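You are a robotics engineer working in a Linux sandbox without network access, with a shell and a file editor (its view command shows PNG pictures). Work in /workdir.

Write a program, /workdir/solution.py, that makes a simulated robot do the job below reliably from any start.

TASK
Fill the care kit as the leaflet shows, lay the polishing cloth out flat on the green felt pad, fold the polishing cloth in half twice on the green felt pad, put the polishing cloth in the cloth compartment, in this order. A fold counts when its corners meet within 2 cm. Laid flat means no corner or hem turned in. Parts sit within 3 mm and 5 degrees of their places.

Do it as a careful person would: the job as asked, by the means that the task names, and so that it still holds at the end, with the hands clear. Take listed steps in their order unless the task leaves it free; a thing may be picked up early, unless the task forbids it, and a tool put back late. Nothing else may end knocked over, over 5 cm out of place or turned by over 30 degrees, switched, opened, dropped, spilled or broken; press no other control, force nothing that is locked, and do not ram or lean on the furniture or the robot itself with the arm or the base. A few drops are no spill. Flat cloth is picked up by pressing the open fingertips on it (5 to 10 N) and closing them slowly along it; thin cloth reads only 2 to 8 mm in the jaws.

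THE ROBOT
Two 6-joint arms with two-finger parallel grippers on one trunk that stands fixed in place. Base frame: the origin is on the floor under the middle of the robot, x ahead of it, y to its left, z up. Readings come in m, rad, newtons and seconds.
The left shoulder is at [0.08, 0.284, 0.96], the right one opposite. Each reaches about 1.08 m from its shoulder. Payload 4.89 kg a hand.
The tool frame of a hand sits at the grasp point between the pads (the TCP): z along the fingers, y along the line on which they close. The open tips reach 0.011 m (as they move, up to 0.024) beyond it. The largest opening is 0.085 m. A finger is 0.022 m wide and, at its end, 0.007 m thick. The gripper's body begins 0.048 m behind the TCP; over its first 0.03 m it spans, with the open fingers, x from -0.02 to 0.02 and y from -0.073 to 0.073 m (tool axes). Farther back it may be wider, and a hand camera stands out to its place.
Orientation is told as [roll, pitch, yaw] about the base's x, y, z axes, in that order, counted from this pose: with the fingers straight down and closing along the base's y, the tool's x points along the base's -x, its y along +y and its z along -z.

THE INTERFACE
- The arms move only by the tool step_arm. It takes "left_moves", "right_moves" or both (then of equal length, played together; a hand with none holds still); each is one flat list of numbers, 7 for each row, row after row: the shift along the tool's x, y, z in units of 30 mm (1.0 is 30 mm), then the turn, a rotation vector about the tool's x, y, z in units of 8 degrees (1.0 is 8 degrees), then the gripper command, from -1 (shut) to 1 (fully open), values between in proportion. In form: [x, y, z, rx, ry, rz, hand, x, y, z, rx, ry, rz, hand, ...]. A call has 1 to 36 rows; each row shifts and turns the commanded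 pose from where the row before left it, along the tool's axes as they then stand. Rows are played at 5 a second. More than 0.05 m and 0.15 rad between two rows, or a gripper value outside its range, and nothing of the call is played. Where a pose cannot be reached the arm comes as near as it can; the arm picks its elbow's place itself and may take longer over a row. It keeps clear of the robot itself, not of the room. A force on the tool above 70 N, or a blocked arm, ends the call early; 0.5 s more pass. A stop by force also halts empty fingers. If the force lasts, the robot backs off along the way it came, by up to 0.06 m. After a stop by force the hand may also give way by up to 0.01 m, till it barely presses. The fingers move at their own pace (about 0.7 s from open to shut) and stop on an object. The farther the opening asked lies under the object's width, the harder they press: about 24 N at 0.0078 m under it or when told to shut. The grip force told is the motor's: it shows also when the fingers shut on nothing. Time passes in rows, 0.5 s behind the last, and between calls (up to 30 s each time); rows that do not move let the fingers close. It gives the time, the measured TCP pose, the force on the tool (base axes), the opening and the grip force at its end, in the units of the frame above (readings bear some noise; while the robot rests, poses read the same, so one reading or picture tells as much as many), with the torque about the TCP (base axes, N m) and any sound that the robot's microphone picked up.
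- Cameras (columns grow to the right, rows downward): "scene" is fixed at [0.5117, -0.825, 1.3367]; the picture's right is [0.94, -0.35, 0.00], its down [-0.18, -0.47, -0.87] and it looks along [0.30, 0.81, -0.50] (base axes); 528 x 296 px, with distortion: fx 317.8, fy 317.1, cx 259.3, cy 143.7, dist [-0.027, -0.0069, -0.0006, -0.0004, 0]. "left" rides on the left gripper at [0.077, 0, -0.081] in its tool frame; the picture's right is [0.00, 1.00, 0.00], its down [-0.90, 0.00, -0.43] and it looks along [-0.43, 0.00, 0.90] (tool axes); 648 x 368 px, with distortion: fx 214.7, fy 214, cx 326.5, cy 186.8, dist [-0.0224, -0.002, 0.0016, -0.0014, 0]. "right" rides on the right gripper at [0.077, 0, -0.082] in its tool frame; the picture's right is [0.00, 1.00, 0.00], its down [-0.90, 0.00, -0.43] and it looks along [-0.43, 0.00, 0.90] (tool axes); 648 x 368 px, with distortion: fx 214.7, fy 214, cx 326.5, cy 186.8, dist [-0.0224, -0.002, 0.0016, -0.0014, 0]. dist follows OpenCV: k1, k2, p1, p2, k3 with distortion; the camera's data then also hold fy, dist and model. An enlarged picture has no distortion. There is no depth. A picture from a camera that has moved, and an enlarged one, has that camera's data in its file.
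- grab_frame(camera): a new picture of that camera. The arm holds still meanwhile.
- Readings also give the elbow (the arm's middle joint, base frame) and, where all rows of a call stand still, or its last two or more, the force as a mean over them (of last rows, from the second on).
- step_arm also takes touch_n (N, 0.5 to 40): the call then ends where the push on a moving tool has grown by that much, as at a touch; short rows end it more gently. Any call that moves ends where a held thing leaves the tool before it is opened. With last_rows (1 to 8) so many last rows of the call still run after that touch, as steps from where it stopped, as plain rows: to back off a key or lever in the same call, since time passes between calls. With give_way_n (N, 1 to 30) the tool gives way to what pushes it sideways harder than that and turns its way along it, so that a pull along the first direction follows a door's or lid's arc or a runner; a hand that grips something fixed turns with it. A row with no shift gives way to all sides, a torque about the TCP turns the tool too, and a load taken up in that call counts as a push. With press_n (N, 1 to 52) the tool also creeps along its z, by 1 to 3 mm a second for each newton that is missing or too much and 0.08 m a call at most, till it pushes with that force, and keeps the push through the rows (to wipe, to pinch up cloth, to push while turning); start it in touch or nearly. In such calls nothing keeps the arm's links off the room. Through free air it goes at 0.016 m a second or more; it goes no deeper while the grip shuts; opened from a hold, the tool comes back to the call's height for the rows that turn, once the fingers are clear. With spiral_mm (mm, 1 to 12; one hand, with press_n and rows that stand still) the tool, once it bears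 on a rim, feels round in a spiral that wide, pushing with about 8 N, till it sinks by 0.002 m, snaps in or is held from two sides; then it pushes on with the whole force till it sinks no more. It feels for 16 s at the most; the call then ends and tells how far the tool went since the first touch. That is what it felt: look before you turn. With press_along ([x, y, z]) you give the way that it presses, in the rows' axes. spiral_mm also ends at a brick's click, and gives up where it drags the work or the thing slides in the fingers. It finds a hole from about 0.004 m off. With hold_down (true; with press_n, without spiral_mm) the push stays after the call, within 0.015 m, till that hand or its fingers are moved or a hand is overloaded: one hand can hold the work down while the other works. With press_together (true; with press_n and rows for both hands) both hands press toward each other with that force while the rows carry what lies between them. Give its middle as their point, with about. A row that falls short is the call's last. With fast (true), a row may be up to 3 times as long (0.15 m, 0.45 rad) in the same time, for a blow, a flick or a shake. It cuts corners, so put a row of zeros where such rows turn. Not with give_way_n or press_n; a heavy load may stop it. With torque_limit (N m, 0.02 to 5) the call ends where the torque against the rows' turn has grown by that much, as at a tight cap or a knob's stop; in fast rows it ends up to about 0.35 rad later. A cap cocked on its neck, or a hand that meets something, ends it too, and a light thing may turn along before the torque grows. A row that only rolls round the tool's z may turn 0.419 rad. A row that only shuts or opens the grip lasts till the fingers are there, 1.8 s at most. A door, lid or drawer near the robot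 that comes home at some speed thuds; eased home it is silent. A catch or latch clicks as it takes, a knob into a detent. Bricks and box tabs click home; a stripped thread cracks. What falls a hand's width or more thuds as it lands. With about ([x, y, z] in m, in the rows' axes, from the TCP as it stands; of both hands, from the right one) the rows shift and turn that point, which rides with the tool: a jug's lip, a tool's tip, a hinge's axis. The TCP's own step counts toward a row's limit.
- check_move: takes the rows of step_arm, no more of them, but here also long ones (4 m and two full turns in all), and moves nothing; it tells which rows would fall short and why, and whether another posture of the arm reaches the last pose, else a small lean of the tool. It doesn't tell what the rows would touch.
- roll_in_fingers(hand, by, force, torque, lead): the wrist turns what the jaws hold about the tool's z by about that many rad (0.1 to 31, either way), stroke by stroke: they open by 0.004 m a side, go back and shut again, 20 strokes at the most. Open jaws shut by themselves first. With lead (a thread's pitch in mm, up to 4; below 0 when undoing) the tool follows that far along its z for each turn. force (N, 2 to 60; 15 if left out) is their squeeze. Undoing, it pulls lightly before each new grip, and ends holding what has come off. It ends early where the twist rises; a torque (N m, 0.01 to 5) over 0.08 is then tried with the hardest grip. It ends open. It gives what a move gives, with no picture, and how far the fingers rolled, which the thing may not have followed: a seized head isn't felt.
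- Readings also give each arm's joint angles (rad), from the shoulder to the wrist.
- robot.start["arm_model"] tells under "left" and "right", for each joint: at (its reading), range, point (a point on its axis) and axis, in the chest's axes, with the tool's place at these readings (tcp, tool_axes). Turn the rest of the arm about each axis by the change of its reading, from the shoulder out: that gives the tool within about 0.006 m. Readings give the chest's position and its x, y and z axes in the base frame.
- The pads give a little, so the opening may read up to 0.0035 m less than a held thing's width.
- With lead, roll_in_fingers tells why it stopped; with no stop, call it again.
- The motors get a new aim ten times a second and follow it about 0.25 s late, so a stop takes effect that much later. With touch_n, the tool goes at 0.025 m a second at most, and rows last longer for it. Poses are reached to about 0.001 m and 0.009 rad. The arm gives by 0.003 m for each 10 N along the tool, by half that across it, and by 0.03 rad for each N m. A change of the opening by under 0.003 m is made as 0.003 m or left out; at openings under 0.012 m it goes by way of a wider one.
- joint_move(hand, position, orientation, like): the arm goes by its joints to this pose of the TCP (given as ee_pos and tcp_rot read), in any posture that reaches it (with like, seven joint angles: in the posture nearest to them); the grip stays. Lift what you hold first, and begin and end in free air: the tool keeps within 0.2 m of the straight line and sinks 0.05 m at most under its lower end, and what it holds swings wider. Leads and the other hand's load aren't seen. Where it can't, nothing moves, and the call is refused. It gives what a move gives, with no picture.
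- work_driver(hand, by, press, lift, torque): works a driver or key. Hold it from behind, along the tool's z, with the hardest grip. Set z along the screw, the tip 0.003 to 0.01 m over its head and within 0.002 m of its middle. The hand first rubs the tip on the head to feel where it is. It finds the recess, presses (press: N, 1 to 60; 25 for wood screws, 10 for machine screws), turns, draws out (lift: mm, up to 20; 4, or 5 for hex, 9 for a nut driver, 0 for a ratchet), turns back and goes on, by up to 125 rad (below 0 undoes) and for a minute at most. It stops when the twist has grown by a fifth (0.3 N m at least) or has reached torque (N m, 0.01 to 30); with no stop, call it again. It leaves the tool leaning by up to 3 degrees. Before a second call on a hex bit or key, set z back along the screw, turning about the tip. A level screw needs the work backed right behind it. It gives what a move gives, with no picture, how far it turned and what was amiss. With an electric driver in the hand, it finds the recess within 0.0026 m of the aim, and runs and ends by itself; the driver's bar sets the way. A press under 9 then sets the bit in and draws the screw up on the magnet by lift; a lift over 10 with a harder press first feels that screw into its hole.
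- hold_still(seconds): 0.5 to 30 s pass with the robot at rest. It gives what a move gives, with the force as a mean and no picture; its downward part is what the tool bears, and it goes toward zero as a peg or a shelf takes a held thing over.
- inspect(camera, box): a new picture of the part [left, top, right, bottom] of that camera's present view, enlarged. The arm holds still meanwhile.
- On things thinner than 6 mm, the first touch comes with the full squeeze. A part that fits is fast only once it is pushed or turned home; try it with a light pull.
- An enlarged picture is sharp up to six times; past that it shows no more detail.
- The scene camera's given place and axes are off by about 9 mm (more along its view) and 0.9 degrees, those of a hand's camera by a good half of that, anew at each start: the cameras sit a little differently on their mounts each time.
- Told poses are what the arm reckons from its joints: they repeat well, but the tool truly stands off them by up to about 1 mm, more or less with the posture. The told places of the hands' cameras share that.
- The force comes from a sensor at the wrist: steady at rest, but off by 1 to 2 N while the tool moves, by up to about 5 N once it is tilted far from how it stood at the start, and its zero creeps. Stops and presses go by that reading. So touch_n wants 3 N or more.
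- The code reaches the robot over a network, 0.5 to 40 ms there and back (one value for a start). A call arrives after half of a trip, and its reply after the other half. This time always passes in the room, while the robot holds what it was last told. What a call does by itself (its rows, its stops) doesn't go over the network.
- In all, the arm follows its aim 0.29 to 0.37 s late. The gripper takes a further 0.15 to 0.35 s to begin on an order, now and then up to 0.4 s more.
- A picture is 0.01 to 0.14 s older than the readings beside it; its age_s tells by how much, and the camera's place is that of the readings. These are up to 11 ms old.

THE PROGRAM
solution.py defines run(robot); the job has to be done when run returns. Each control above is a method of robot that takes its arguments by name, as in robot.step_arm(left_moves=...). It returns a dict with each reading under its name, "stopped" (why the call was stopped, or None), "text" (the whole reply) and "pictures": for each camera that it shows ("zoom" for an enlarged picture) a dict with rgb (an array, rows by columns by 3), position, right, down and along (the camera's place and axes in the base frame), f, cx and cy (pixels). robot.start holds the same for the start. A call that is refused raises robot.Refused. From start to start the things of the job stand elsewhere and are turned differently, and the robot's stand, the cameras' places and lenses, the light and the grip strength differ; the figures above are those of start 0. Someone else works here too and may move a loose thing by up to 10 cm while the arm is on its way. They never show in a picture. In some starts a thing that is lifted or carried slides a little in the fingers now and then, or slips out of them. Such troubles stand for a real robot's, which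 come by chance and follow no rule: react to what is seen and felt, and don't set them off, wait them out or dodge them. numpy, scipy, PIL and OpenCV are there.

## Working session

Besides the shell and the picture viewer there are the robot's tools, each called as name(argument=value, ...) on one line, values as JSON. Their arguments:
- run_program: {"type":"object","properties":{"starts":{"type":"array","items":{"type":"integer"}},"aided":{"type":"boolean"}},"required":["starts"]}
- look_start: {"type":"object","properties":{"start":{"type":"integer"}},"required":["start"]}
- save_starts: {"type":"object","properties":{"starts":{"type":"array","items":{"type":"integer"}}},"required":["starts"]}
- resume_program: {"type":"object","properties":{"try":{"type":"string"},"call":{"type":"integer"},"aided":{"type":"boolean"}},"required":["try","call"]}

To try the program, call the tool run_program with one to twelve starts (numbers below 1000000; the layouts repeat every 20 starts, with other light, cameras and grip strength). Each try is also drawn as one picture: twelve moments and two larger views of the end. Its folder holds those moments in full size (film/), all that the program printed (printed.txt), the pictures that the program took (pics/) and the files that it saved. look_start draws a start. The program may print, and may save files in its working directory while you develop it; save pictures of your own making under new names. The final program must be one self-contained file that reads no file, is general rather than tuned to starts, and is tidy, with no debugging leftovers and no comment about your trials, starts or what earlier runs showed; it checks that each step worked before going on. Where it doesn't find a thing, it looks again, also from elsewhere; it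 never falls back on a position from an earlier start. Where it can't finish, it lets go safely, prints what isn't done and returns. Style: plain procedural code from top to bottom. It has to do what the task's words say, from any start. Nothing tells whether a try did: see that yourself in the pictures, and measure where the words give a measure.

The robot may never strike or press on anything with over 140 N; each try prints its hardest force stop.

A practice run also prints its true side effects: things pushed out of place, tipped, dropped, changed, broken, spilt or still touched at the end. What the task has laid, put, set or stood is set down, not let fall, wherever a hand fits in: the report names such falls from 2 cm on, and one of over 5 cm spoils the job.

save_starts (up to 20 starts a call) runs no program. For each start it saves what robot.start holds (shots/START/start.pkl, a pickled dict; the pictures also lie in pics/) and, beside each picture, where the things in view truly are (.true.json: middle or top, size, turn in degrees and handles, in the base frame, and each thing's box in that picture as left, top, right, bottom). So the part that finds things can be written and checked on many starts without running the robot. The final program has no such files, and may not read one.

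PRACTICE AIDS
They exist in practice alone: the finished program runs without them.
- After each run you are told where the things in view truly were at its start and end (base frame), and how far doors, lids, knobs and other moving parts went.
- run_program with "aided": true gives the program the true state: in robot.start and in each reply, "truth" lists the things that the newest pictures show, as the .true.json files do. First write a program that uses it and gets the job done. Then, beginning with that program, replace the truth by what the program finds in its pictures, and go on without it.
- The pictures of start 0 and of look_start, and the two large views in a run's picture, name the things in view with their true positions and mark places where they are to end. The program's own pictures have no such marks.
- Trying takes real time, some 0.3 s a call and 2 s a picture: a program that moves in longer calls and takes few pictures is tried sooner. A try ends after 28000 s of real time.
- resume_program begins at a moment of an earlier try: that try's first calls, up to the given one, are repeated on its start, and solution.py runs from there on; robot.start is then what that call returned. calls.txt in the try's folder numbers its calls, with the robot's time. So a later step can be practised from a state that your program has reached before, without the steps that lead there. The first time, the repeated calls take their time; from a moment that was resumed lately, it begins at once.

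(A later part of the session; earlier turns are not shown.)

```bash
cd /workdir; cmp solution.py dev/solution_142.py && echo same; wc -l solution.py; python3 -m py_compile solution.py && echo ok; grep -nE "open\(|pickle|imwrite|truth|\.save\(|np\.load" solution.py | head
```

```text
same
2106 solution.py
ok
```

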